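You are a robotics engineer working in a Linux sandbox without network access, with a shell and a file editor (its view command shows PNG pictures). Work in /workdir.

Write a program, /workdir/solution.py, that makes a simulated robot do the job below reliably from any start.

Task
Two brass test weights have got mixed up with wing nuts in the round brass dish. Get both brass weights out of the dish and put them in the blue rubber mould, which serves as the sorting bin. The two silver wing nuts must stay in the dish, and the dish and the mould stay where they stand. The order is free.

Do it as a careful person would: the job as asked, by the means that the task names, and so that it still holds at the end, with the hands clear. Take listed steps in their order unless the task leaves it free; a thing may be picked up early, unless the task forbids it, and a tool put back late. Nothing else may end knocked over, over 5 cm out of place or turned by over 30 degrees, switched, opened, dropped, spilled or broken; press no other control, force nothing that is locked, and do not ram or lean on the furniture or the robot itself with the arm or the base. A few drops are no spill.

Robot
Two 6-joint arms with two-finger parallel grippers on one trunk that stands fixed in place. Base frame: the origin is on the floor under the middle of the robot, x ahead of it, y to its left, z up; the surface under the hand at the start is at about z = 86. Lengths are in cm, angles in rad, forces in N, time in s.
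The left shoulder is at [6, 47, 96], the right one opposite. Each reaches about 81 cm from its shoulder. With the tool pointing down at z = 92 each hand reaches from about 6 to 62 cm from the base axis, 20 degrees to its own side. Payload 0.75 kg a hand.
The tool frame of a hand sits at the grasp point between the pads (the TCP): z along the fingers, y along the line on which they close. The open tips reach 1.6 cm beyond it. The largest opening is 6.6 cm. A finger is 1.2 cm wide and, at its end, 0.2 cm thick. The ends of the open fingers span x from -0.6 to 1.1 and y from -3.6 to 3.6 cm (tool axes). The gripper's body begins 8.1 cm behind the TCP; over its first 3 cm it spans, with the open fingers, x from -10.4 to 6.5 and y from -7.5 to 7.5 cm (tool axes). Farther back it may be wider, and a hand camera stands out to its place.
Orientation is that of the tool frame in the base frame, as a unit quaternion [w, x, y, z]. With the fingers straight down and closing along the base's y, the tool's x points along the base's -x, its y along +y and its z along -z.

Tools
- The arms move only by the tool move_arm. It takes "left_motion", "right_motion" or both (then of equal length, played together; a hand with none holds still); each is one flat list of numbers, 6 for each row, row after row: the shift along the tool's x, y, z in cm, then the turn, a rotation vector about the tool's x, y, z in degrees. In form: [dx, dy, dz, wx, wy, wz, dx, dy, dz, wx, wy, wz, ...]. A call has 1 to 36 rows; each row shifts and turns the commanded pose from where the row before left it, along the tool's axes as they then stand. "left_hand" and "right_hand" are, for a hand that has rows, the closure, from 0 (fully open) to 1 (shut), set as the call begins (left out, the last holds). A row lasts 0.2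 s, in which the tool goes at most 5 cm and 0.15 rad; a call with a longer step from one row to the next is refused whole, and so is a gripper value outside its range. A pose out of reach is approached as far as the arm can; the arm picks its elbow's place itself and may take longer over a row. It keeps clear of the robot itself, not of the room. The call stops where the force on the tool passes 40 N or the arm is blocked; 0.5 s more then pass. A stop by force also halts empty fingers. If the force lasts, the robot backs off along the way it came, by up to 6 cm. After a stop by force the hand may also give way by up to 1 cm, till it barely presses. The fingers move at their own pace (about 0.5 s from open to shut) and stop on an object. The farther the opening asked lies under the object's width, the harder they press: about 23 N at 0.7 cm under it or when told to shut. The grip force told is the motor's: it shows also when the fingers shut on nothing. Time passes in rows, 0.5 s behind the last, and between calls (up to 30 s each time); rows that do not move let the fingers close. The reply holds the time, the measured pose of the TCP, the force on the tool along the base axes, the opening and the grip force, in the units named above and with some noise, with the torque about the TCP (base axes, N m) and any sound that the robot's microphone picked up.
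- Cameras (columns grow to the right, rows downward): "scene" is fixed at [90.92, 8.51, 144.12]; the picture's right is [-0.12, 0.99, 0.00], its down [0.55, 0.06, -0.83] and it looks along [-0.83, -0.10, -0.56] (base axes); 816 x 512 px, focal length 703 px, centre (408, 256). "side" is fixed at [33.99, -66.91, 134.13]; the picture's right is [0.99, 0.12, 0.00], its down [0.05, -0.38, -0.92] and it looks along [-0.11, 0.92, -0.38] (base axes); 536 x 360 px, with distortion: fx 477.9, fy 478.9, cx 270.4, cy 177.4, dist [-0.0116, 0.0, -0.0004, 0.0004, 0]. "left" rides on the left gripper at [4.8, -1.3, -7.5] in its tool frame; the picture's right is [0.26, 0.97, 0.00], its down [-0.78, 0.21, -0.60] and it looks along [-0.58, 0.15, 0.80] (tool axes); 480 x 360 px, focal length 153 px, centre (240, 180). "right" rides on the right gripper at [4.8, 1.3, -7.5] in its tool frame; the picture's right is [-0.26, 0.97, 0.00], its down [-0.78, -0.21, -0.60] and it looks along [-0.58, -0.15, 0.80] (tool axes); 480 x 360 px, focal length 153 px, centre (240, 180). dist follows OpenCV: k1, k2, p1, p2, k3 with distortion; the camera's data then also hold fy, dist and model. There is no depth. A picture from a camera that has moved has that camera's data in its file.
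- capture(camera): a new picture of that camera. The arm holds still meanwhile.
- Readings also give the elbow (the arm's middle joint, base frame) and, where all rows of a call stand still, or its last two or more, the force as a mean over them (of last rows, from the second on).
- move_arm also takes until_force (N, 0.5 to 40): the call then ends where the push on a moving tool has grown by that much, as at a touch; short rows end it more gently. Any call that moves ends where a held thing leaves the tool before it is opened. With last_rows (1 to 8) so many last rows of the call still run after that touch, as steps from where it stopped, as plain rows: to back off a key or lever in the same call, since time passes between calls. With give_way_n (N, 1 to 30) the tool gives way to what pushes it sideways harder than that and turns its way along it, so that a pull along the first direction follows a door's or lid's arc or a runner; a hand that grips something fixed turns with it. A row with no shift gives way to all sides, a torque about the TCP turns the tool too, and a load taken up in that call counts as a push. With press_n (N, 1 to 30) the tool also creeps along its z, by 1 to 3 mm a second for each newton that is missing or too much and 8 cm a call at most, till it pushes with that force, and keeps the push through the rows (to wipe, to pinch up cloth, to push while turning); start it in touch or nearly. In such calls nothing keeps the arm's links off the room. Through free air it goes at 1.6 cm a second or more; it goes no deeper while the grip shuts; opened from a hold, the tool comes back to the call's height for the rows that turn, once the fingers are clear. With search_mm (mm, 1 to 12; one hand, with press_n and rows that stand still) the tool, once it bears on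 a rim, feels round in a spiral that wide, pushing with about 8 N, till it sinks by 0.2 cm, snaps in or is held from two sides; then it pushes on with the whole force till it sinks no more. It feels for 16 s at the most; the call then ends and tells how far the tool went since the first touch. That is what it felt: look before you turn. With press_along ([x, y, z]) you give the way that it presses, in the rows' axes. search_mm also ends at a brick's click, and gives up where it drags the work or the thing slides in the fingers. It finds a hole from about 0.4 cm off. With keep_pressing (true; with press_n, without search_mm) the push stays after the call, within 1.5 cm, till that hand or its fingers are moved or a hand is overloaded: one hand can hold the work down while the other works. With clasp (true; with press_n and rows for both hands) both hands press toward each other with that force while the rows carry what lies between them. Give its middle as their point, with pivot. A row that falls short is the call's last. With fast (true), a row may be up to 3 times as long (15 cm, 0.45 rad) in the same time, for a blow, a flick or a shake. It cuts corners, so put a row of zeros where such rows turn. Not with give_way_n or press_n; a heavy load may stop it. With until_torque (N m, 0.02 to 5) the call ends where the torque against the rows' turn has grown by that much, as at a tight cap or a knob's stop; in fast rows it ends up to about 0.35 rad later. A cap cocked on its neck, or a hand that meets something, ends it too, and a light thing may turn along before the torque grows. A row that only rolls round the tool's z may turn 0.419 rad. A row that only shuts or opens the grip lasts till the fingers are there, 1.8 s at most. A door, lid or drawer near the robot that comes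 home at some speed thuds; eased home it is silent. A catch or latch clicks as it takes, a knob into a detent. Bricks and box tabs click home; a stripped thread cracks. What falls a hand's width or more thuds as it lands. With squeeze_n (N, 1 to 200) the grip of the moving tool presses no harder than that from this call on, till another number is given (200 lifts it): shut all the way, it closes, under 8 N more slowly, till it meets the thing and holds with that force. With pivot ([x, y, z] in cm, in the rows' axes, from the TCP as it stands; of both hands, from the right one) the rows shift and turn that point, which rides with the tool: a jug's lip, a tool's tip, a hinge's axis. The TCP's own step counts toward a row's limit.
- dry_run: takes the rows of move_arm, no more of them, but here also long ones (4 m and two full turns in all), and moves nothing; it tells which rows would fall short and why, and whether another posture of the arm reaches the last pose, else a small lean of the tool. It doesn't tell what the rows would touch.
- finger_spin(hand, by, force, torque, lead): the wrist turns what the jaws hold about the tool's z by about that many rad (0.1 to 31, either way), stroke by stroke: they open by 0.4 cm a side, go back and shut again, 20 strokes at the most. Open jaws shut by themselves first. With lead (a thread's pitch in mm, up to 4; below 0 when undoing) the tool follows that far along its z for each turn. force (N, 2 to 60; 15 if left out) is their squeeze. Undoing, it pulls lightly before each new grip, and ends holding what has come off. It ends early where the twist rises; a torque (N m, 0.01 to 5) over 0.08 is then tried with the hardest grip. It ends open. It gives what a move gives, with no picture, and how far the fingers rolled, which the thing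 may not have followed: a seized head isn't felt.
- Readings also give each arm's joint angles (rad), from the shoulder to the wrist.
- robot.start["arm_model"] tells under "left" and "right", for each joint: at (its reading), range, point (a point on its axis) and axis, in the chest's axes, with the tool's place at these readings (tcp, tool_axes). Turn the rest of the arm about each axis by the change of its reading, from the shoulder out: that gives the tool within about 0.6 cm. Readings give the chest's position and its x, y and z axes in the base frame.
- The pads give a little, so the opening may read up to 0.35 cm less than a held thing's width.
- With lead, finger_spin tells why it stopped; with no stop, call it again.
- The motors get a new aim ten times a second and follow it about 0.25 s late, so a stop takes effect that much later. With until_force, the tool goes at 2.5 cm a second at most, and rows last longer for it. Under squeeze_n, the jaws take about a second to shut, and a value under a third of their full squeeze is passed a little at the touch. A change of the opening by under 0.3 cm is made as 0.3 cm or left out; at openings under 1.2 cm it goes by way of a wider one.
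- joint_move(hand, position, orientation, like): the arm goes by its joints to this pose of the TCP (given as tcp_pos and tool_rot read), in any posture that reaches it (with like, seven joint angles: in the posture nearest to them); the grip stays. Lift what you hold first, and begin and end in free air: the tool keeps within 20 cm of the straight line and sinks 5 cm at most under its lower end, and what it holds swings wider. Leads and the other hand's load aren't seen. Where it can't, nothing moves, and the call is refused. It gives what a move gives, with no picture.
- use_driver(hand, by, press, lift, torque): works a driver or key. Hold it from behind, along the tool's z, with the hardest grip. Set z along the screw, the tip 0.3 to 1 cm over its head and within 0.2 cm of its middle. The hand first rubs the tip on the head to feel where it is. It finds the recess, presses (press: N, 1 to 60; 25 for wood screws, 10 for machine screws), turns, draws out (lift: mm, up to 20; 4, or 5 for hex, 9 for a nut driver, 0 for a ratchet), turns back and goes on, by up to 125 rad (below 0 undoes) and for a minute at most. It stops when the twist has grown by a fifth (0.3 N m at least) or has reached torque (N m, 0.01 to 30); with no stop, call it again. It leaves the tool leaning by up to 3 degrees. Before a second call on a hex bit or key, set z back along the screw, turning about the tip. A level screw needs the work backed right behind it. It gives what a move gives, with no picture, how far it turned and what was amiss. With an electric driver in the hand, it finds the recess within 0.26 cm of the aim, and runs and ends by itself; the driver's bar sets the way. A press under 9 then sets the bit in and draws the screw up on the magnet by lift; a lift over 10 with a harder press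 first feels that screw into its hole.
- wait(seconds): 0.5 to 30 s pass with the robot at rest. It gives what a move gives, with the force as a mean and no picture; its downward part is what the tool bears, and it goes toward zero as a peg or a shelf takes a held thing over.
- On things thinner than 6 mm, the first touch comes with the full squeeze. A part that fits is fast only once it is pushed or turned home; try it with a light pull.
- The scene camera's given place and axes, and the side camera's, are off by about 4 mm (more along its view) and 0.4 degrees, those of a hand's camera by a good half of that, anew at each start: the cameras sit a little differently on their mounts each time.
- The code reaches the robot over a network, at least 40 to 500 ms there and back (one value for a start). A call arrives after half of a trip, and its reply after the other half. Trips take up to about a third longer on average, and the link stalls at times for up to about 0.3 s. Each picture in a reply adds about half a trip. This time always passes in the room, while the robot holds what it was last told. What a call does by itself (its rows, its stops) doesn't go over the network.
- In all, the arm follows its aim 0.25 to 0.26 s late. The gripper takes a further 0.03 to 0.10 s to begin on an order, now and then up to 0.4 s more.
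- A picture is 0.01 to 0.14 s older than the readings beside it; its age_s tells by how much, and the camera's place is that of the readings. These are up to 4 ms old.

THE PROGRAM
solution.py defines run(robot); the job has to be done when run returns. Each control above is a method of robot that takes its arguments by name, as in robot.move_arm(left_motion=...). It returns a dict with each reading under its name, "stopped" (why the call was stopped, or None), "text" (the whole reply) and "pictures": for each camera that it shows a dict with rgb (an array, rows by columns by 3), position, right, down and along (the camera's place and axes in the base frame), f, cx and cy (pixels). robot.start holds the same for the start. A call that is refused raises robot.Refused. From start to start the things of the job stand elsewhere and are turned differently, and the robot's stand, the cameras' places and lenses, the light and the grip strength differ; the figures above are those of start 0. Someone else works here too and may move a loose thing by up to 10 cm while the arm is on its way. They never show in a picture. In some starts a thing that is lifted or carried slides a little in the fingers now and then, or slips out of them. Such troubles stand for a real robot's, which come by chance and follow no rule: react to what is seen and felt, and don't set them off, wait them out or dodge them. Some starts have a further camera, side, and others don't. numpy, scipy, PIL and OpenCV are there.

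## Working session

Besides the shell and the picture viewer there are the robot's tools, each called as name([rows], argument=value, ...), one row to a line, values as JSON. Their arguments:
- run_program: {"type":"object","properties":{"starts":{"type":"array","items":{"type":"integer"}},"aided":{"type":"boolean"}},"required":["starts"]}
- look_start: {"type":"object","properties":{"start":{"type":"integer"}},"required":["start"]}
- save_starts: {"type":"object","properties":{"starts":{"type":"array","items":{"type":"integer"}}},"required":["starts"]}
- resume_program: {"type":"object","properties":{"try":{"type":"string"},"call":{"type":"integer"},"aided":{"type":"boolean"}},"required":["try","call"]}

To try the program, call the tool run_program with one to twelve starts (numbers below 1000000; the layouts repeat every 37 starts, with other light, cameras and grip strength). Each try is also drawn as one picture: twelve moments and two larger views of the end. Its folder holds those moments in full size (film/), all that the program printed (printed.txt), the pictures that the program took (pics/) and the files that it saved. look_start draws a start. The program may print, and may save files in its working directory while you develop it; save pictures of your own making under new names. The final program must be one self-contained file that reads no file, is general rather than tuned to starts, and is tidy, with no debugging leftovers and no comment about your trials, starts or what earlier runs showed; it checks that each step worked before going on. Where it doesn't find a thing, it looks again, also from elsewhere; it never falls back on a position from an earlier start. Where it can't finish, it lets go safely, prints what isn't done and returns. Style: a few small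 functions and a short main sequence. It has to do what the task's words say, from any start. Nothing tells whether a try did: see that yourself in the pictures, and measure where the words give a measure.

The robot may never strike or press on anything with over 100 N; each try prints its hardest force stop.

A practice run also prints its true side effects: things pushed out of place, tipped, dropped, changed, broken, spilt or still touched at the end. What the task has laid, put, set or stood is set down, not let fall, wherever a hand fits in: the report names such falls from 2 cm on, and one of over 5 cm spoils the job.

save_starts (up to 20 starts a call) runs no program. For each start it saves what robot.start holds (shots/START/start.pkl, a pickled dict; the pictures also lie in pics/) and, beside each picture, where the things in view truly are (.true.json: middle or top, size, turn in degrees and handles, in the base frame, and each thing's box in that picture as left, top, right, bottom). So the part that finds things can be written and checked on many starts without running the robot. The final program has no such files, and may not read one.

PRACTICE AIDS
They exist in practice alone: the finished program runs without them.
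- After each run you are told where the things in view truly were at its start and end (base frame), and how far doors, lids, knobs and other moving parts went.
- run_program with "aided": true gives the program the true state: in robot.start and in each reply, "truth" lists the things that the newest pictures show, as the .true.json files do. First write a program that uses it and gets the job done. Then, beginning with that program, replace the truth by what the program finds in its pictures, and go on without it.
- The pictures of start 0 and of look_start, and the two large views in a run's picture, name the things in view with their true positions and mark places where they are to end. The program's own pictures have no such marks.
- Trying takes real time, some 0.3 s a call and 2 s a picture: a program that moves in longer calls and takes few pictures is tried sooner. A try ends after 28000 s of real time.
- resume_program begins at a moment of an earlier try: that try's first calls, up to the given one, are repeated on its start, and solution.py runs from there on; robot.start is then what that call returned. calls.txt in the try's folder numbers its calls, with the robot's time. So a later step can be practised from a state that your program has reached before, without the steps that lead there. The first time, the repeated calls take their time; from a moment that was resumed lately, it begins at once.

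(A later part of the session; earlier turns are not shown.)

```bash
cd /workdir; wc -l dev/main.py; sed -n 1,420p dev/main.py
```

```text
1193 dev/main.py
"""Sort the two brass weights out of the dish into the blue mould.

Things are found by laying their outlines on the edges in the pictures. Each hand picture also
levels the arm's own pose against the dish or the mould. Lengths are in cm, angles in rad.
"""
import copy
from contextlib import suppress
from dataclasses import dataclass, replace

import cv2
import numpy as np
from scipy import ndimage
from scipy.spatial import cKDTree
from scipy.spatial.transform import Rotation
import pickle  # DBG
np.set_printoptions(precision=2, suppress=True, linewidth=200)  # DBG
LOG, MOVES, TEXT = [], [], []  # DBG
def dbg(*a): TEXT.append(' '.join(map(str, a)))  # DBG

UP = np.array([0.0, 0.0, 1.0])
BENCH, TALLEST, NUT_TOP = 86.0, 100.0, 88.1
WORK_MIDDLE, WORK_RADIUS = np.array([48.0, 0.0, BENCH]), 45.0
SIZES = {"large": (1.28, 2.55, 3.65), "small": (1.1, 2.2, 3.2)}  # radius, height of the body, whole height
NECK, KNOB = 0.33, 0.46  # radii
GOOD_MATCH = 0.55

HANDS = ("left", "right")
HAND_LENGTH, FINGERTIP, FULL_OPENING = 20.0, 1.6, 6.6
EASY_STRETCH, FULL_STRETCH = 57.5, 59.5  # from the shoulder to the wrist
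# How far each joint's command has to lead it against friction, turning down and up, and how far that may vary.
LEADS = np.array([(-3, -28, -10, -3, -6, -3), (3, 5, 10, 2, 6, 2)]) / 1000
LEAD_RANGE = np.array([12, 60, 30, 12, 16, 12]) / 1000
# Sections through a finger: tool z, least and greatest x, inner and outer face beyond the opening.
FINGER = np.array([(FINGERTIP, -0.05, 0.85, 0.0, 0.2), (-3.4, -1.9, 1.95, 0.45, 2.3),
                   (-5.3, -2.7, 2.8, 0.65, 2.55), (-6.4, -2.5, 2.6, 0.7, 2.6)])
HOVER, HIGH = 6.5, TALLEST + 2.5
HOPELESS, ATTEMPTS = 90.0, 20


class Setback(Exception):
    """A step did not work out, so the robot has to look and plan again."""


# ---------------------------------------------------------------- geometry

def unit(v):
    return v / (np.linalg.norm(v, axis=-1, keepdims=True) + 1e-9)


def dot(a, b):
    return (a * b).sum(-1)


def vec(x, y, z):
    return np.stack(np.broadcast_arrays(x, y, z), -1).astype(float)


def turned(rot, points):
    return (rot @ points[..., None])[..., 0]


def apart(a, b):
    return np.linalg.norm(a[..., :2] - b[..., :2], axis=-1)


def heading(angle):
    return vec(np.cos(angle), np.sin(angle), 0)


def ring(count):
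    return np.linspace(0, 2 * np.pi, count, endpoint=False)


def grid(*values):
    return np.stack(np.meshgrid(*values, indexing="ij"), -1).reshape(-1, len(values)).astype(float)


def pairs(a, b):
    return np.c_[np.repeat(a, len(b), 0), np.tile(b.reshape(len(b), -1), (len(a), 1))]


def disc(middle, radius, step):
    offsets = grid(*[np.arange(-radius, radius + step, step)] * 2)
    return middle[:2] + offsets[np.linalg.norm(offsets, axis=1) <= radius]


def at_height(points, eye, z):
    """Where the lines of sight from the eye to the points pass the height z."""
    return points + (eye - points) * ((z - points[..., 2]) / (eye - points)[..., 2])[..., None]


def tool_rotation(yaw, pitch, roll=0.0):
    """Fingers down, with their tips swung out by pitch toward yaw, and to the side by roll."""
    return Rotation.from_euler("ZXY", vec(yaw, roll, np.pi - pitch)).as_matrix()


def way_out(rot):
    """The steepest way up between the fingers."""
    return unit(UP - rot[..., 2:, 1] * rot[..., 1])


def turn_between(before, after):
    return Rotation.from_matrix(after @ before.T).as_rotvec()


def tilt_of(level):
    """A level is the error of a pose reading: height, tilt about x, tilt about y."""
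    return Rotation.from_rotvec(vec(level[..., 1], level[..., 2], 0)).as_matrix()


# ---------------------------------------------------------------- shapes

def join(*parts):
    """An outline: points and the steps along it there, of no length where they are hidden."""
    points, steps = zip(*[np.broadcast_arrays(p, s * np.asarray(shown)[..., None]) for p, s, shown in parts])
    return np.concatenate(points, -2), np.concatenate(steps, -2)


def finger_points(width, depths):
    x0, x1, inner, outer = (np.interp(-depths, -FINGER[:, 0], FINGER[:, i]) for i in range(1, 5))
    one = np.stack([vec(x, width / 2 + y, depths) for x in (x0, x1) for y in (inner, outer)])
    return np.stack([one, one * [1, -1, 1]])


FINGER_BACKS = finger_points(0, np.arange(FINGERTIP, -5.5, -0.4))[:, 1::2].reshape(-1, 3)
HAND_BODY = np.r_[grid((-2, 2), np.linspace(-7.5, 7.5, 7), [-7.8]), grid(np.linspace(-10.4, -4, 4), (-2.2, 2.2), [-8.5])]


class Vessel:
    """An open container with a rounded rectangle for its plan; the pose is x, y and, unless round, a turn."""

    def __init__(self, pose):
        self.pose, self.middle = pose, vec(*pose[:2], self.floor)
        self.axes = heading(pose[2:].sum() + np.array([0, np.pi / 2]))

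    def outside(self, points):
        beyond = abs((points[..., :2] - self.pose[:2]) @ self.axes[:, :2].T) - self.half + self.corner
        return np.linalg.norm(np.maximum(beyond, 0), axis=-1) + np.minimum(beyond.max(-1), 0) - self.corner

    def contour(self, z, inset=0.0):
        out = heading(ring(40) + 0.01)[:, :2]
        return (np.sign(out) * (self.half - self.corner) + (self.corner - inset) * out) @ self.axes + vec(*self.pose[:2], z)

    def hull(self):
        return np.r_[self.contour(BENCH), self.contour(self.rim)]


class Dish(Vessel):
    name, colour, turns = "dish", "brass", np.zeros((1, 0))
    half, corner, wall, floor, rim, floor_radius = np.array([6.8, 6.8]), 6.8, 0.15, 86.4, 91.6, 6.35

    @classmethod
    def outline(cls, poses, eye):
        out = heading(ring(48))
        around = np.cross(UP, out)
        middle = vec(poses[:, :1], poses[:, 1:2], cls.rim)
        floor = middle + cls.floor_radius * out + (cls.floor - cls.rim) * UP
        return join((middle + cls.corner * out, around, True),
                    (floor, around, apart(at_height(floor, eye, cls.rim), middle) < cls.corner - cls.wall))


class Mould(Vessel):
    name, colour, turns = "mould", "blue", ring(20) / 2
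    half, corner, wall, floor, rim = np.array([6.5, 3.75]), 1.0, 0.5, 86.5, 91.0

    @classmethod
    def outline(cls, poses, eye):
        long, short = heading(poses[:, 2:]), heading(poses[:, 2:] + np.pi / 2)
        middle = vec(poses[:, :1], poses[:, 1:2], BENCH)
        parts = []
        for out, along, (reach, length) in ((short, long, cls.half[::-1]), (long, short, cls.half)):
            for side in (out, -out):
                foot = middle + reach * side + np.arange(1 - length, length - 0.9)[:, None] * along
                top = foot + (cls.rim - BENCH) * UP
                parts += [(top, along, True), (top - cls.wall * side, along, True),
                          (foot, along, dot(side, eye - foot) > 0)]
        return join(*parts)


@dataclass(eq=False)
class Thing:
    size: str
    middle: np.ndarray
    axis: np.ndarray
    score: float = 0.0

    @property
    def upright(self):
        return self.axis[2] > 0.7

    def moved(self, shift, rot=np.eye(3)):
        return replace(self, middle=turned(rot, self.middle) + shift, axis=turned(rot, self.axis))

    def in_hand(self, pos, rot):
        return self.moved(-pos).moved(0, np.swapaxes(rot, -1, -2))


class Nut(Thing):
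    """A hub with two wings; middle is the top of the hub and axis runs along the wings."""
    hub, height = 0.7, 0.85
    wing = np.array([(0.5, 0.55), (1.55, 0.8), (1.75, -0.1), (0.8, -0.35)])  # corners, along the axis and up

    def resting(self, floor):
        return replace(self, middle=vec(*self.middle[:2], floor + self.height), axis=unit(self.axis * [1, 1, 0]))

    def hull(self):
        foot = self.hub * heading(ring(8)) - self.height * UP
        return self.middle + np.r_[foot, self.wing @ [self.axis, UP], self.wing @ [-self.axis, UP]]

    def gap(self, points):
        along, across, up = np.moveaxis((points - self.middle) @ np.transpose([self.axis, np.cross(UP, self.axis), UP]), -1, 0)
        wings = np.maximum(np.hypot(np.maximum(abs(along) - 1.65, 0), across) - 0.1, up - 0.85)
        return np.minimum(wings, np.maximum(np.hypot(along, across) - 0.8, up))

    def doubt(self, view, poses):
        """How far the top faces lack the colour of silver."""
        along, up = np.array([(-1.4, -0.9, 0, 0, 0.9, 1.4), (0.75, 0.65, 0, 0, 0.65, 0.75)])[..., None]
        return 0.6 * view.shows(~view.masks["silver"], poses[:, None, :3] + along * unit(poses[:, None, 3:]) + up * UP).mean(1)

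    def outline(self, poses, eye):
        middle, axis = poses[:, None, :3], unit(poses[:, None, 3:])
        across = np.cross(UP, axis)
        out = np.cos(ring(16))[:, None] * axis + np.sin(ring(16))[:, None] * across
        top, around = middle + self.hub * out, self.hub * np.cross(UP, out) * np.pi / 8
        parts = [(top, around, abs(dot(out, across)) > 0.5), (top - self.height * UP, around, dot(out, unit(eye - top)) > 0.2)]
        near = 0.1 * np.sign(dot(across, eye - middle))[..., None] * across
        for way in (axis, -axis):
            corners = [middle + along * way + up * UP for along, up in self.wing]
            for i, face in ((0, near), (0, -near), (1, near), (2, near)):
                step = (corners[i + 1] - corners[i]) / 3
                parts.append((corners[i] + face + np.arange(0.5, 3)[:, None] * step, step, True))
        return join(*parts)


class Weight(Thing):
    """A cylinder with a knob; middle is that of the cylinder and axis points to the knob."""

    def resting(self, floor):
        radius, body, _ = SIZES[self.size]
        height, axis = (body / 2, UP) if self.upright else (radius, unit(self.axis * [1, 1, 0]))
        return replace(self, middle=vec(*self.middle[:2], floor + height), axis=axis)

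    def hull(self):
        radius, body, height = SIZES[self.size]
        axis = self.axis[..., None, :]
        across = unit(np.cross(axis, [0.5, 0.6, 0.7]))
        out = np.cos(ring(10))[:, None] * across + np.sin(ring(10))[:, None] * np.cross(axis, across)
        rings = [wide * out + (up - body / 2) * axis for wide, up in ((radius, 0), (radius, body), (0.5, height))]
        return self.middle[..., None, :] + np.concatenate(rings, -2)

    def gap(self, points):
        radius, body, height = SIZES[self.size]
        along = (points - self.middle) @ self.axis
        out = np.sqrt(abs(dot(points - self.middle, points - self.middle) - along ** 2))
        return np.minimum(np.maximum(out - radius, abs(along) - body / 2), np.maximum(out - 0.5, abs(along) - height + body / 2))

    def doubt(self, view, poses):
        """How far the body has the colour of a nut."""
        inside = poses[:, None, :3] + 0.7 * np.r_[np.eye(3), -np.eye(3)]
        return 0.3 * view.shows(view.masks["grey"], inside).mean(1) + 0.03 * (not self.upright)

    def outline(self, poses, eye):
        """The edges and, on a lying weight, the streaks of light that run along the polished cylinder."""
        radius, body, height = SIZES[self.size]
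        axis = unit(poses[:, None, 3:])
        foot = poses[:, None, :3] - body / 2 * axis
        across = unit(np.cross(axis, eye - foot))
        near = np.cross(across, axis)
        eye_out, eye_up = dot(near, eye - foot), dot(axis, eye - foot)
        cos, sin = np.cos(ring(20)), np.sin(ring(20))
        out = cos[:, None] * near + sin[:, None] * across
        around = np.cross(axis, out) * np.pi / 10
        side_shown, cone_shown = cos * eye_out > radius, 0.55 * cos * eye_out + eye_up > body
        knob_shown = (eye_up > body - 0.8 * eye_out) & ((cos > 0) | (eye_up > height))
        parts = [(foot + radius * out, radius * around, side_shown | (eye_up < 0)),
                 (foot + radius * out + body * axis, radius * around, side_shown | cone_shown),
                 (foot + KNOB * out + height * axis, KNOB * around, knob_shown)]
        profile = np.array([(0, radius), (body, radius), (body + 0.46, NECK), (height, KNOB)])
        for (start, wide), (rise, widening), count in zip(profile, np.diff(profile, axis=0), (6, 3, 2)):
            cosine = np.clip((wide + widening / rise * (eye_up - start)) / (eye_out + 1e-6), -1, 1)[..., None]
            shown = (abs(cosine[..., 0]) < 0.8) & ((start == 0) | (eye_up > body - 0.4 * eye_out))
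            for side in (across, -across):
                limb = cosine * near + np.sqrt(1 - cosine ** 2) * side
                step = (widening * limb + rise * axis) / count
                parts.append((foot + wide * limb + start * axis + (np.arange(count)[:, None] + 0.5) * step, step, shown))
        for share in () if self.upright else (0.2, 0.4, 0.6, 0.8):
            parts.append((foot + radius * out[:, cos > 0.5] + share * body * axis, 0.16 * body * axis, side_shown[:, cos > 0.5]))
        return join(*parts)


# ---------------------------------------------------------------- seeing

class View:
    """A picture with its camera. Pixels are complex numbers, column + 1j * row."""

    def __init__(self, picture):
        rgb, self.f = picture["rgb"], picture["f"]
        self.centre = complex(picture["cx"] - 0.5, picture["cy"] - 0.5)
        if "dist" in picture:
            lens = np.array([[self.f, 0, picture["cx"]], [0, picture["fy"], picture["cy"]], [0, 0, 1]])
            ideal = np.array([lens[0], [0, self.f, picture["cy"]], lens[2]])
            rgb = cv2.undistort(rgb, lens, np.array(picture["dist"], float), None, ideal)
        self.rgb = rgb
        self.eye = np.array(picture["position"], float)
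        self.axes = np.array([picture["right"], picture["down"], picture["along"]], float)
        self.pivot, self.level, self.slack = self.eye, np.zeros(3), np.array([0.4, 0.007, 0.007])
        self.light = cv2.GaussianBlur(np.log(rgb.astype(np.float32) + 25), (0, 0), 0.8)
        slope = (cv2.Sobel(self.light, -1, 1, 0) + 1j * cv2.Sobel(self.light, -1, 0, 1)) / 8
        size = np.linalg.norm(slope, axis=-1)
        field = (slope ** 2).sum(-1) / (size + 1e-4) / (cv2.GaussianBlur(size, (0, 0), 3) + 0.02)
        self.field = np.dstack([field.real, field.imag]).astype(np.float32)  # edges, by their doubled angle
        self.clear, self.blurred = np.ones(size.shape, np.float32), {}
        smooth = cv2.GaussianBlur(rgb, (0, 0), 1).astype(np.float32) / 255
        hue, saturation, value = cv2.split(cv2.cvtColor(smooth, cv2.COLOR_RGB2HSV))
        red, _, blue = cv2.split(smooth)
        self.masks = {"blue": (abs(hue - 200) < 17) & (saturation > 0.35) & (value > 0.15),
                      "brass": (abs(hue - 42) < 16) & (saturation > 0.5) & (value > 0.1),
                      "grey": (blue > 0.78 * red) & (red < 0.75),
                      "silver": ndimage.binary_dilation(rgb[..., 2] > 0.85 * rgb[..., 0], iterations=2)}

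    def levelled(self, level):
        turn = tilt_of(level) @ tilt_of(self.level).T
        view = copy.copy(self)
        view.level, view.pivot = level, self.pivot + (level - self.level)[..., :1] * UP
        view.eye = view.pivot + turn @ (self.eye - self.pivot)
        view.axes = self.axes @ np.swapaxes(turn, -1, -2)
        if level.ndim > 1:
            view.eye = view.eye[:, None]
        return view

    def without(self, mask, margin=2):
        view = copy.copy(self)
        view.clear = self.clear * (1 - cv2.dilate(np.float32(mask), np.ones((2 * margin + 1,) * 2)))
        view.blurred = {}
        return view

    def project(self, points):
        local = (points - self.eye) @ np.swapaxes(self.axes, -1, -2)
        return self.centre + self.f * (local[..., 0] + 1j * local[..., 1]) / np.maximum(local[..., 2], 1e-3)

    def cover(self, points):
        """The pixels that the convex hull of the points covers."""
        pixels = self.project(points.reshape(-1, 3))
        corners = np.clip(np.c_[pixels.real, pixels.imag], -3000, 3000).round().astype(np.int32)
        return cv2.fillConvexPoly(np.zeros_like(self.clear), cv2.convexHull(corners), 1) > 0

    def sample(self, image, pixels):
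        block = np.pad(pixels.ravel(), (0, 1000 - pixels.size % 1000)).reshape(-1, 1000)
        x, y = (np.clip(part, -9, 9999).astype(np.float32) for part in (block.real, block.imag))
        values = cv2.remap(np.float32(image), x, y, cv2.INTER_LINEAR).reshape(block.size, -1)
        return values[:pixels.size].reshape(pixels.shape + image.shape[2:])

    def shows(self, mask, points):
        return self.sample(mask * self.clear, self.project(points)) > 0.5

    def trace(self, outline):
        points, steps = outline
        pixels = self.project(points)
        along = self.project(points + 0.01 * steps) - pixels
        return pixels, 1j * np.exp(1j * np.angle(along)), np.minimum(100 * abs(along), 8)

    def edge(self, pixels, normals, blur):
        if blur not in self.blurred:
            field = self.field * self.clear[..., None]
            self.blurred[blur] = cv2.GaussianBlur(field, (0, 0), blur) * (1 + blur ** 2 / 2) ** 0.5
        field, doubled = self.sample(self.blurred[blur], pixels), normals ** 2
        return field[..., 0] * doubled.real + field[..., 1] * doubled.imag

    def evidence(self, outline, blur):
        """The summed edge strength along an outline, its length in view and its whole length."""
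        pixels, normals, lengths = self.trace(outline)
        seen = lengths * self.sample(self.clear, pixels)
        return dot(np.minimum(self.edge(pixels, normals, blur), 1.2), seen), seen.sum(-1), lengths.sum(-1)

    def match(self, outline, blur, least):
        """Mean edge strength along an outline, marked down where under the least share of it is in view."""
        total, seen, length = self.evidence(outline, blur)
        return total / np.maximum(seen, least * length + 1)


def likely_poses(view, outline, poses, blur, spacing, least):
    parts = np.array_split(poses, len(poses) // 1000 + 1)
    values = np.concatenate([view.match(outline(part, view.eye), blur, least) for part in parts])
    found = []
    while len(found) < 16 and np.isfinite(values.max()):
        found.append(poses[values.argmax()])
        values[np.linalg.norm(poses - found[-1], axis=1) < spacing] = -np.inf
    return np.array(found)


def align(view, outline, guesses, spread, widest, least, doubt=lambda poses: 0):
    """Pull each guess and the view's level onto the nearest edges; give the best level, pose and match."""
    def trace(states):
        seen = view.levelled(states[:, :3])
        return seen.trace(outline(states[:, 3:], seen.eye))

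    first = pairs(view.level[None], guesses)
    states, stiffness = first.copy(), 1 / np.square(spread)
    for width in np.r_[np.geomspace(widest, 1, 4 + int(widest)), 1, 1]:
        pixels, normals, lengths = trace(states)
        offsets = np.linspace(-2, 2, 21) * width
        strength = view.edge(pixels[..., None] + offsets * normals[..., None], normals[..., None], 0.6 if width < 4 else 1.5)
        pull = np.maximum(strength, 0) ** 3 * np.exp(-0.5 * (offsets / width) ** 2)
        shift = dot(pull, offsets) / (pull.sum(-1) + 1e-9)
        trust = lengths / 5 * np.minimum(pull.max(-1), 0.5) / (width ** 2 + 2 * shift ** 2)
        slopes = np.stack([((trace(states + step)[0] - pixels) / normals).real * 1e4
                           for step in 1e-4 * np.eye(len(spread))], 1)
        normal = slopes * trust[:, None] @ slopes.transpose(0, 2, 1) + np.diag(stiffness)
        push = dot(slopes, (trust * shift)[:, None]) - stiffness * (states - first)
        states += np.linalg.solve(normal, push[..., None])[..., 0]
    seen = view.levelled(states[:, :3])
    scores = seen.match(outline(states[:, 3:], seen.eye), 0.6, least) - doubt(states[:, 3:])
    return states[scores.argmax(), :3], states[scores.argmax(), 3:], scores.max()


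RIGID = np.full(3, 1e-4)


def find_vessel(view, expected, reach):
    """The vessel within a reach of the expected one, or None, and the view levelled against it."""
```

```bash
cd /workdir; sed -n 420,820p dev/main.py
```

```text
    """The vessel within a reach of the expected one, or None, and the view levelled against it."""
    kind, places = type(expected), disc(expected.middle, reach, 0.6)
    mouths = places[:, None] + disc(np.zeros(2), kind.half[1], kind.half[1] / 3)
    places = places[view.shows(view.masks[kind.colour], vec(mouths[..., 0], mouths[..., 1], kind.rim)).mean(1) > 0.15]
    if len(places):
        guesses = np.r_[[expected.pose], likely_poses(view, kind.outline, pairs(places, kind.turns), 5.0, 1.0, 0.4)]
        level, pose, score = align(view, kind.outline, guesses, np.r_[view.slack, 2, 2, 0.2][:3 + len(expected.pose)], 6, 0.4,
                                   lambda poses: 0.05 * np.minimum(apart(poses, expected.middle), 3))
        dbg(f"      {kind.name} {pose} level {level[0]:.2f} {np.degrees(level[1:]).round(1)} score {score:.2f}")  # DBG
        if score > GOOD_MATCH:
            return kind(pose), view.levelled(level)
    return None, view


def end_for_end(view, weight):
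    """The weight with its knob at the other end, if it lies and the view speaks for that."""
    total, seen, _ = view.evidence(weight.outline(pairs(weight.middle[None], np.outer((1, -1), weight.axis)), view.eye), 1.0)
    as_it_is, turned_round = total - 0.3 * seen
    return weight if weight.upright or turned_round < as_it_is + 2 else replace(weight, axis=-weight.axis)


def fit(view, model, places, floor):
    """The best pose at any of the places for a thing that stands or lies as the model does."""
    middles = vec(*places.T, model.resting(floor).middle[2])
    poses = pairs(middles[view.shows(1, middles)], UP[None] if model.upright else heading(ring(18)))
    poses = poses[model.doubt(view, poses) < 0.25]
    if not len(poses):
        return model
    guesses = likely_poses(view, model.outline, poses, 1.5, 0.6, 0.8)
    spread = np.r_[RIGID, 0.5, 0.5, 0.1, [0.02] * 3 if model.upright else [0.2, 0.2, 0.03]]
    _, pose, score = align(view, model.outline, guesses, spread, 2, 0.8, lambda poses: model.doubt(view, poses))
    return end_for_end(view, replace(model, middle=pose[:3], axis=unit(pose[3:]), score=score))


def find_things(view, models, places, floor):
    """The things that are at any of the places, the clearest first, and of each size one at most."""
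    fits = [fit(view, model, places, floor) for model in models]
    best = max(fits, key=lambda thing: thing.score, default=None)
    if best and best.score > 0.3: dbg("      found", [round(float(w.score), 2) for w in fits], best.size, best.middle, best.axis)  # DBG
    if not best or best.score < GOOD_MATCH:
        return []
    others = [model for model in models if model.size != best.size]
    return [best] + find_things(view.without(view.cover(best.hull())), others, places, floor)


def find_weights(view, sizes, places, floor):
    return find_things(view, [Weight(size, UP, axis) for size in sizes for axis in (UP, heading(0))], places, floor)


def track_weight(view, weight, slack, rise, lean):
    """The weight as this view shows it, close to where it is expected."""
    steps = np.arange(-slack, slack + 0.1, 0.2)
    axes = unit(weight.axis + np.outer([0] if weight.upright else [-0.3, 0, 0.3], np.cross(UP, weight.axis)))
    poses = pairs(weight.middle + grid(steps, steps, (-rise, 0, rise)), axes)
    guesses = likely_poses(view, weight.outline, poses, 1.5, 0.3, 0.6)
    _, pose, score = align(view, weight.outline, guesses, np.r_[RIGID, 0.5, 0.5, rise, [lean] * 3], 3, 0.6)
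    dbg(f"      track {weight.size} by {pose[:3] - weight.middle} axis {unit(pose[3:])} score {score:.2f}")  # DBG
    return end_for_end(view, Weight(weight.size, pose[:3], unit(pose[3:]), score))


def find_nuts(view):
    """Points on the silver things in a view that shows only the inside of the dish."""
    grey = ndimage.binary_opening(view.masks["grey"] * view.clear, np.ones((2, 2)))
    rows, columns = np.nonzero(ndimage.binary_closing(grey, iterations=3))
    rays = vec(columns - view.centre.real, rows - view.centre.imag, view.f) @ view.axes
    return np.unique(np.round(at_height(view.eye + rays, view.eye, NUT_TOP - 0.6) * 2) / 2, axis=0)


def find_bench(view, seeds):
    """The pixels of the smooth, wood-coloured patches in which many of the seed points lie."""
    plain = cv2.medianBlur(view.rgb, 7).astype(np.float32)
    red, green, blue = cv2.split(plain)
    slope = np.linalg.norm(cv2.morphologyEx(np.log(plain + 25), cv2.MORPH_GRADIENT, np.ones((3, 3))), axis=-1)
    wood = (red > 100) & (red > 0.97 * green) & (green > np.where(red < 235, 1.12, 1.02) * blue)
    patches, count = ndimage.label(wood & (slope < 0.13) & (view.clear > 0.5))
    votes = np.bincount(view.sample(patches, view.project(seeds).round()).astype(int).ravel(), minlength=count + 1)
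    votes[0] = 0
    return (votes > 0.15 * votes.max())[patches]


def mount_error(view, pos, rot, width):
    """How far a hand camera sits from its given place, told by the fingers' inner edges."""
    edges = finger_points(width, np.linspace(1.6, -2.0, 12))[:, ::2]
    tips = np.linspace(edges[:, 0, 0], edges[:, 1, 0], 6, axis=1)
    lines = [line[1:-1] for line in (*edges[0], *edges[1], *tips)]

    def outline(shifts, _):
        return join(*[(pos + (line - shifts[:, None]) @ rot.T, rot @ (line[1] - line[0]), True) for line in lines])

    _, shift, score = align(view, outline, grid(*[(-0.2, 0, 0.2)] * 3), np.r_[RIGID, 0.3, 0.3, 0.3], 4, 1)
    return shift if score > 0.6 else np.zeros(3)


# ---------------------------------------------------------------- moving

class Chain:
    """The joints of an arm, from its model."""

    def __init__(self, model, chest):
        self.used = np.any(model["axis"], axis=1)
        self.at, self.axes, self.points = (np.array(model[key], float)[self.used] for key in ("at", "axis", "point"))
        self.chest, self.tcp = np.array(chest, float), np.array(model["tcp"], float)
        self.tool = Rotation.from_matrix(np.transpose(model["tool_axes"])).as_matrix()

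    def forward(self, angles):
        """The tool's position and rotation, and how they change with each joint."""
        rot, shift, axes, points = np.eye(3), self.chest, [], []
        for axis, point, turn in zip(unit(self.axes), self.points, angles - self.at):
            axes.append(rot @ axis)
            points.append(rot @ point + shift)
            step = cv2.Rodrigues(axes[-1] * turn)[0]
            rot, shift = step @ rot, step @ (shift - points[-1]) + points[-1]
        pos = rot @ self.tcp + shift
        return pos, rot @ self.tool, np.c_[np.cross(axes, pos - np.array(points)), axes].T

    def inverse(self, pos, rot, angles):
        for _ in range(8):
            at, facing, slopes = self.forward(angles)
            step = np.linalg.lstsq(slopes, np.r_[pos - at, turn_between(facing, rot)], rcond=1e-4)[0]
            angles = angles + step / max(abs(step).max() / 0.15, 1)
        return angles


class Arm:
    """One arm. Its poses are true ones: the readings, corrected by the level from its last picture."""

    def __init__(self, robot, name):
        self.robot, self.name, self.reply = robot, name, robot.start
        self.chain = Chain(robot.start["arm_model"][name], robot.start["chest position"])
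        self.shoulder = self.chain.chest + self.chain.points[1]
        self.camera = np.array([5.3, 1.3 if name == "right" else -1.3, -8.1])
        self.level, self.holding, self.parked = np.zeros(3), None, False
        self.command, self.leads, self.limit = self.reading(), LEADS.copy(), EASY_STRETCH
        self.mount = mount_error(View(robot.start["pictures"][name]), *self.reading(), self.width)

    @property
    def width(self):
        return self.reply[f"{self.name}_gripper_width"]

    def reading(self):
        rot = Rotation.from_quat(np.roll(self.reply[f"{self.name}_tool_rot"], -1)).as_matrix()
        return np.array(self.reply[f"{self.name}_tcp_pos"], float), rot

    def angles(self):
        return self.chain.inverse(*self.reading(), np.array(self.reply[f"{self.name}_joint angles"])[self.chain.used])

    def pose(self):
        pos, rot = self.reading()
        return pos + self.level[0] * UP, tilt_of(self.level) @ rot

    def as_read(self, pos, rot):
        return pos - self.level[0] * UP, tilt_of(self.level).T @ rot

    def bearing(self, point):
        return np.arctan2(point[1] - self.shoulder[1], point[0] - self.shoulder[0])

    def wrist(self, pos, rot):
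        """Where the wrist is for a pose as read, from the shoulder."""
        return pos - HAND_LENGTH * rot[..., 2] - self.shoulder

    def stretch(self, pos, rot):
        return np.linalg.norm(self.wrist(*self.as_read(pos, rot)), axis=-1)

    def within_reach(self, pos, rot):
        wrist = self.wrist(pos, rot)
        excess = np.linalg.norm(wrist[:2]) - np.sqrt(self.limit ** 2 - wrist[2] ** 2)
        return pos - max(excess, 0) * unit(wrist * [1, 1, 0])

    def view(self):
        view = View(self.robot.capture(camera=self.name)["pictures"][self.name])
        pos, rot = self.reading()
        view.eye, view.pivot, view.slack = view.eye + rot @ self.mount, pos, np.array([0.4, 0.04, 0.04])
        for finger in finger_points(self.width, FINGER[:, 0]):
            view = view.without(view.cover(pos + finger @ rot.T), 3)
        return view.levelled(self.level)

    def send(self, rows, **options):
        """Play rows and tell whether they ran out. A stretched arm's own friction can read as a push and stop it."""
        self.reply = self.robot.move_arm(**{f"{self.name}_motion": np.ravel(rows).tolist()}, **options)
        stopped = self.reply["stopped"]
        if stopped:
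            self.command = self.reading()
            dbg("    STOP", self.stretch(*self.pose()), stopped, self.reply[f"{self.name}_wrist_force"], self.reply["clock"])  # DBG
        if self.holding and self.width < 0.6:
            self.holding = None
            raise Setback("the weight slipped out")
        if stopped and self.stretch(*self.pose()) < EASY_STRETCH - 1:
            raise Setback(f"the {self.name} arm stopped: {stopped}")
        return not stopped

    def rows_to(self, pos, rot):
        """Rows that take the commanded pose there."""
        start, frame = self.command
        shift, turn = pos - start, turn_between(frame, rot)
        count = int(max(np.linalg.norm(shift) / 4.8, np.linalg.norm(turn) / 0.145)) + 1
        frames = Rotation.from_rotvec(np.arange(count)[:, None] * turn / count).as_matrix() @ frame
        self.command = pos, rot
        return np.c_[shift @ frames, np.degrees(turn @ frames)] / count

    def glide(self, pos, rot, step):
        """Go straight to a pose as read. Each joint is commanded ahead by what its friction holds it back."""
        start, frame = self.reading()
        turn = turn_between(frame, rot)
        count = int(max(np.linalg.norm(pos - start) / step, np.linalg.norm(turn) / 0.1)) + 1
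        angles = since = self.angles()
        lead, way, rows = self.chain.inverse(*self.command, angles) - angles, np.zeros(6), []
        for share in np.arange(1, count + 1) / count:
            place, facing = start + share * (pos - start), cv2.Rodrigues(share * turn)[0] @ frame
            angles = self.chain.inverse(self.within_reach(place, facing), facing, angles)
            moving = abs(angles - since) > 0.002
            way, since = np.where(moving, np.sign(angles - since), way), np.where(moving, angles, since)
            load = np.r_[1, max(apart(self.wrist(place, facing), np.zeros(2)) / 52, 0.4), np.ones(4)]
            lead = np.select([way < 0, way > 0], load * self.leads, np.clip(lead, *load * self.leads))
            rows.extend(self.rows_to(*self.chain.forward(angles + lead)[:2]))
        self.parked = False
        if all(self.send(rows[first:first + 36]) for first in range(0, len(rows), 36)):
            learned = self.leads + (angles - self.angles()) * (0.4 * abs(way) + 0.2 * np.array([-way, way]))
            self.leads = np.clip(learned, LEADS - LEAD_RANGE, LEADS + LEAD_RANGE)
        MOVES.append((self.name, pos - start, self.reading()[0] - self.within_reach(pos, rot), way, angles - self.angles(), self.leads, self.reply["clock"]))  # DBG

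    def go(self, pos, rot, step, tolerance):
        """Glide till the tool is as near to a pose as it reaches, three times at most; tell whether it is."""
        pos, rot = self.as_read(pos, rot)
        for tries in range(4):
            at, facing = self.reading()
            there = np.linalg.norm(self.within_reach(pos, rot) - at) < tolerance
            if tries and step < 1: dbg("      err", at - self.within_reach(pos, rot))  # DBG
            if tries == 3 or there and np.linalg.norm(turn_between(facing, rot)) < 0.02 + tolerance / 10:
                return there
            self.glide(pos, rot, step)

    def rise(self, z):
        pos, rot = self.pose()
        if pos[2] < z and not self.go(vec(*pos[:2], z), rot, 1.0, 1.0) and self.pose()[0][2] < z - 1.5:
            raise Setback(f"the {self.name} arm cannot rise")

    def safe_height(self, rot):
        """An empty hand crosses over everything. A weight is carried low, just over the rims."""
        if not self.holding:
            return HIGH
        return max(Dish.rim + 1.5 - (self.holding.hull() @ rot[2]).min(), TALLEST + 0.5 - self.camera @ rot[2])

    def travel(self, pos, rot):
        """Cross to above a pose."""
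        height = max(self.safe_height(rot), self.safe_height(self.pose()[1]))
        if apart(pos, self.pose()[0]) > 5 or np.linalg.norm(turn_between(self.pose()[1], rot)) > 0.4:
            self.rise(height)
            self.limit = EASY_STRETCH
            if not self.go(vec(*pos[:2], max(pos[2], height)), rot, 2.0 if self.holding else 3.0, 2.0):
                raise Setback(f"the {self.name} arm is held up")

    def approach(self, pos, rot, height):
        """Come to a height over a pose. The tool swings out to keep the arm from stretching more than that pose needs."""
        self.limit = np.clip(self.stretch(pos, rot), EASY_STRETCH, FULL_STRETCH)
        over, hinge = pos + height * way_out(rot), np.cross(heading(self.bearing(pos)), UP)
        swings = Rotation.from_rotvec(np.outer(np.linspace(0, 0.025 * height, 12), hinge)).as_matrix() @ rot
        self.go(over, swings[np.maximum(self.stretch(over, swings), self.limit).argmin()], 0.9, 0.22 + 0.1 * height)
        dbg(f"    at +{height}: {self.pose()[0]} stretch {self.stretch(*self.pose()):.2f} t {self.reply['clock']}")  # DBG

    def grip(self, width):
        self.holding = None
        self.send(np.zeros((3, 6)), **{f"{self.name}_hand": float(np.clip(1 - width / FULL_OPENING, 0, 1))})

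    def park(self):
        if not self.parked and not self.holding:
            place = vec(24, 0.7 * self.shoulder[1], 108)
            self.travel(place, tool_rotation(self.bearing(place), 0.0))
            self.parked = True


# ---------------------------------------------------------------- planning

class Scene:
    """What has been seen: vessels, weights, nuts, and for each cell of the bench how high things may reach there."""
    cells = vec(*np.mgrid[10:91, -60:61], BENCH)

    def __init__(self):
        self.vessels, self.weights, self.nuts, self.failed_grasps = {}, {}, np.zeros((0, 3)), []
        self.bare, self.tops = np.zeros(self.cells.shape[:2], bool), np.full(self.cells.shape[:2], TALLEST)
        self.clutter = self.tops.copy()  # the tops of what has been there all along

    def cell(self, points):
        index = np.clip(np.round(points[..., :2] - self.cells[0, 0, :2]), 0, np.array(self.bare.shape) - 1).astype(int)
        return index[..., 0], index[..., 1]

    def vessel_at(self, point):
        return next((vessel for vessel in self.vessels.values() if vessel.outside(point) < 0), None)

    def floor_at(self, point):
        vessel = self.vessel_at(point)
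        return vessel.floor if vessel else BENCH

    def missing(self):
        return [size for size in SIZES if size not in self.weights]

    def unsorted(self):
        return [weight for weight in self.weights.values() if not isinstance(self.vessel_at(weight.middle), Mould)]

    def update(self, vessel):
        """Take a vessel's new pose; what was in it goes along."""
        old = self.vessels.get(type(vessel), vessel)
        shift = vessel.middle - old.middle
        self.weights = {size: w.moved(shift) if old.outside(w.middle) < 0 else w for size, w in self.weights.items()}
        if isinstance(vessel, Dish):
            self.nuts = self.nuts + shift
        self.vessels[type(vessel)] = vessel

    def hidden(self, view):
        return np.any([view.cover(vessel.hull()) for vessel in self.vessels.values()], 0)

    def only(self, view, vessel):
        """The view cut down to the inside of a vessel or, for None, to the open bench."""
        return view.without(~view.cover(vessel.contour(vessel.rim, vessel.wall + 0.15)) if vessel else self.hidden(view), 1)

    def wood(self, view):
        seeds = [vessel.contour(BENCH, -gap) for vessel in self.vessels.values() for gap in (2, 4, 6)]
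        return find_bench(self.only(view, None), np.concatenate(seeds + [self.cells[self.bare][::10]]))

    def chart(self, view):
        """Lower the tops wherever the view looks past them onto the bench or a vessel."""
        wood = self.wood(view)
        for height in range(0, 14, 2):
            low = wood | self.hidden(view) if BENCH + height > Dish.rim else wood
            low = ndimage.binary_erosion(ndimage.binary_closing(low, iterations=2), iterations=3)
            self.tops = np.minimum(self.tops, np.where(view.shows(low, self.cells + height * UP), BENCH + height, TALLEST))
        self.clutter = np.minimum(self.clutter, self.tops)

    def chart_anew(self, views):
        """Chart the bench from the fixed cameras. Nothing stands on the vessels or before the bench's edge."""
        on_vessel = np.any([vessel.outside(self.cells) < 1.5 for vessel in self.vessels.values()], 0)
        self.bare = np.any([view.shows(self.wood(view), self.cells) for view in views], 0)
        bench = cv2.fillConvexPoly(np.zeros(self.bare.shape), cv2.convexHull(cv2.findNonZero(np.uint8(self.bare | on_vessel))), 1)
        self.tops = np.select([on_vessel, (np.cumsum(bench, 0) < 4) & bench.any(0)], [Dish.rim, BENCH], TALLEST)
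        for view in views:
            self.chart(view)

    def note_nuts(self, view):
        view = self.only(view, self.vessels[Dish])
        self.nuts = np.r_[self.nuts[~view.shows(1, self.nuts)] if len(self.nuts) else self.nuts, find_nuts(view)]

    def uncovered(self, view, vessel):
        """The view of a vessel's inside or of the bench, without the weights that are known."""
        view = self.only(view, vessel)
        for weight in self.weights.values():
            view = view.without(view.cover(weight.hull()))
        return view

    def look_into(self, view, vessel):
        """Note the missing weights that a view shows in a vessel."""
        places = disc(vessel.middle, 6, 0.33)
        places = places[vessel.outside(places) < -vessel.wall - 0.9]
        self.weights.update((w.size, w) for w in find_weights(self.uncovered(view, vessel), self.missing(), places, vessel.floor))

    def recount(self, view, vessel):
        """Find the weights in a vessel anew. One that is hidden from this view stays where it was last seen."""
        before = [self.weights.pop(size) for size, w in list(self.weights.items()) if vessel.outside(w.middle) < 0]
        self.look_into(view, vessel)
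        for old in before:
            replaced = any(w.size == old.size or apart(w.middle, old.middle) < 1.5 for w in self.weights.values())
            if not replaced and self.uncovered(view, vessel).shows(1, old.hull()).mean() < 0.7:
                self.weights[old.size] = old

    def strays(self, view, near, reach):
        """What looks like a missing weight on the bench near a point, with no clutter in the line of sight."""
        view, places = self.uncovered(view, None), vec(*disc(near, reach, 0.33).T, BENCH + 1.2)
        places = places[view.shows(view.masks["brass"] & ~self.wood(view), places)]
        sight = at_height(places[:, None], view.eye, np.arange(BENCH + 1, TALLEST))
        clear = (ndimage.maximum_filter(self.clutter, 4)[self.cell(sight)] < np.maximum(sight[..., 2], Dish.rim) + 0.5).all(1)
        on_bench = ndimage.binary_dilation(self.bare, iterations=6)[self.cell(places)]
        return find_weights(view, self.missing(), places[clear & on_bench, :2], BENCH)

    def gap(self, points, camera, target, size):
        """The least gap from each set of points, and from each camera's housing, to all but the weight of this size."""
        z = points[..., 2]
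        gaps = [z - self.floor_at(target) + 0.4] + [w.gap(points) for w in self.weights.values() if w.size != size]
        for vessel in self.vessels.values():
            outside, beside = vessel.outside(points), abs(vessel.outside(camera) + vessel.wall / 2) - vessel.wall / 2
            gaps.append(np.maximum(-outside - vessel.wall if vessel.outside(target) < 0 else outside, z - vessel.rim))
            gaps.append(np.maximum(beside, camera[..., 2] - vessel.rim) - 1.1 + 0 * z)
        if len(self.nuts):
            low, near = z < NUT_TOP + 0.8, np.full(z.shape, 9.0)
            near[low] = cKDTree(self.nuts[:, :2]).query(points[low][:, :2])[0]
            gaps.append(np.maximum(1.5 * (near - 0.5), z - NUT_TOP))
        return np.min(gaps, axis=(0, 2))

    def risk(self, arm, pos, rot, width, weight, goal=None):
        """What speaks against each tool pose at a weight, or with it at a goal: a long stretch and tight gaps."""
        pos, rot, load = pos[:, None], rot[:, None], [] if goal is None else [weight.hull()]
        fingers = FINGER_BACKS + np.sign(FINGER_BACKS) * vec(0, width[:, None] / 2, 0)
        fingers, body, camera = (pos + turned(rot, part) for part in (fingers, HAND_BODY, arm.camera))
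        gap = self.gap(np.concatenate([fingers, body] + load, 1), camera, goal if load else weight.middle, weight.size)
        upper = np.concatenate([fingers[:, 8::9], body, camera - UP], 1)
        tall = np.clip(ndimage.maximum_filter(self.tops, 3)[self.cell(upper)] - np.maximum(upper[..., 2], BENCH + 6), 0, 2).sum(1)
        stretch = arm.stretch(pos, rot)[:, 0]
        self.info = f"gap {gap[0]:.2f} tall {tall[0]:.1f} stretch {stretch[0]:.1f} pos {pos[0, 0]}"  # DBG
        return (10 * np.maximum(0.8 - gap, 0) ** 2 + 2 * np.log1p(tall)
                + 0.25 * np.maximum(stretch - 56.5, 0) ** 2 + 8 * np.maximum(stretch - 58.6, 0) ** 2)

    def handover_spot(self, arms):
        """A bare place on the bench that both arms reach well, or None."""
        room = ndimage.distance_transform_edt(self.bare)
```

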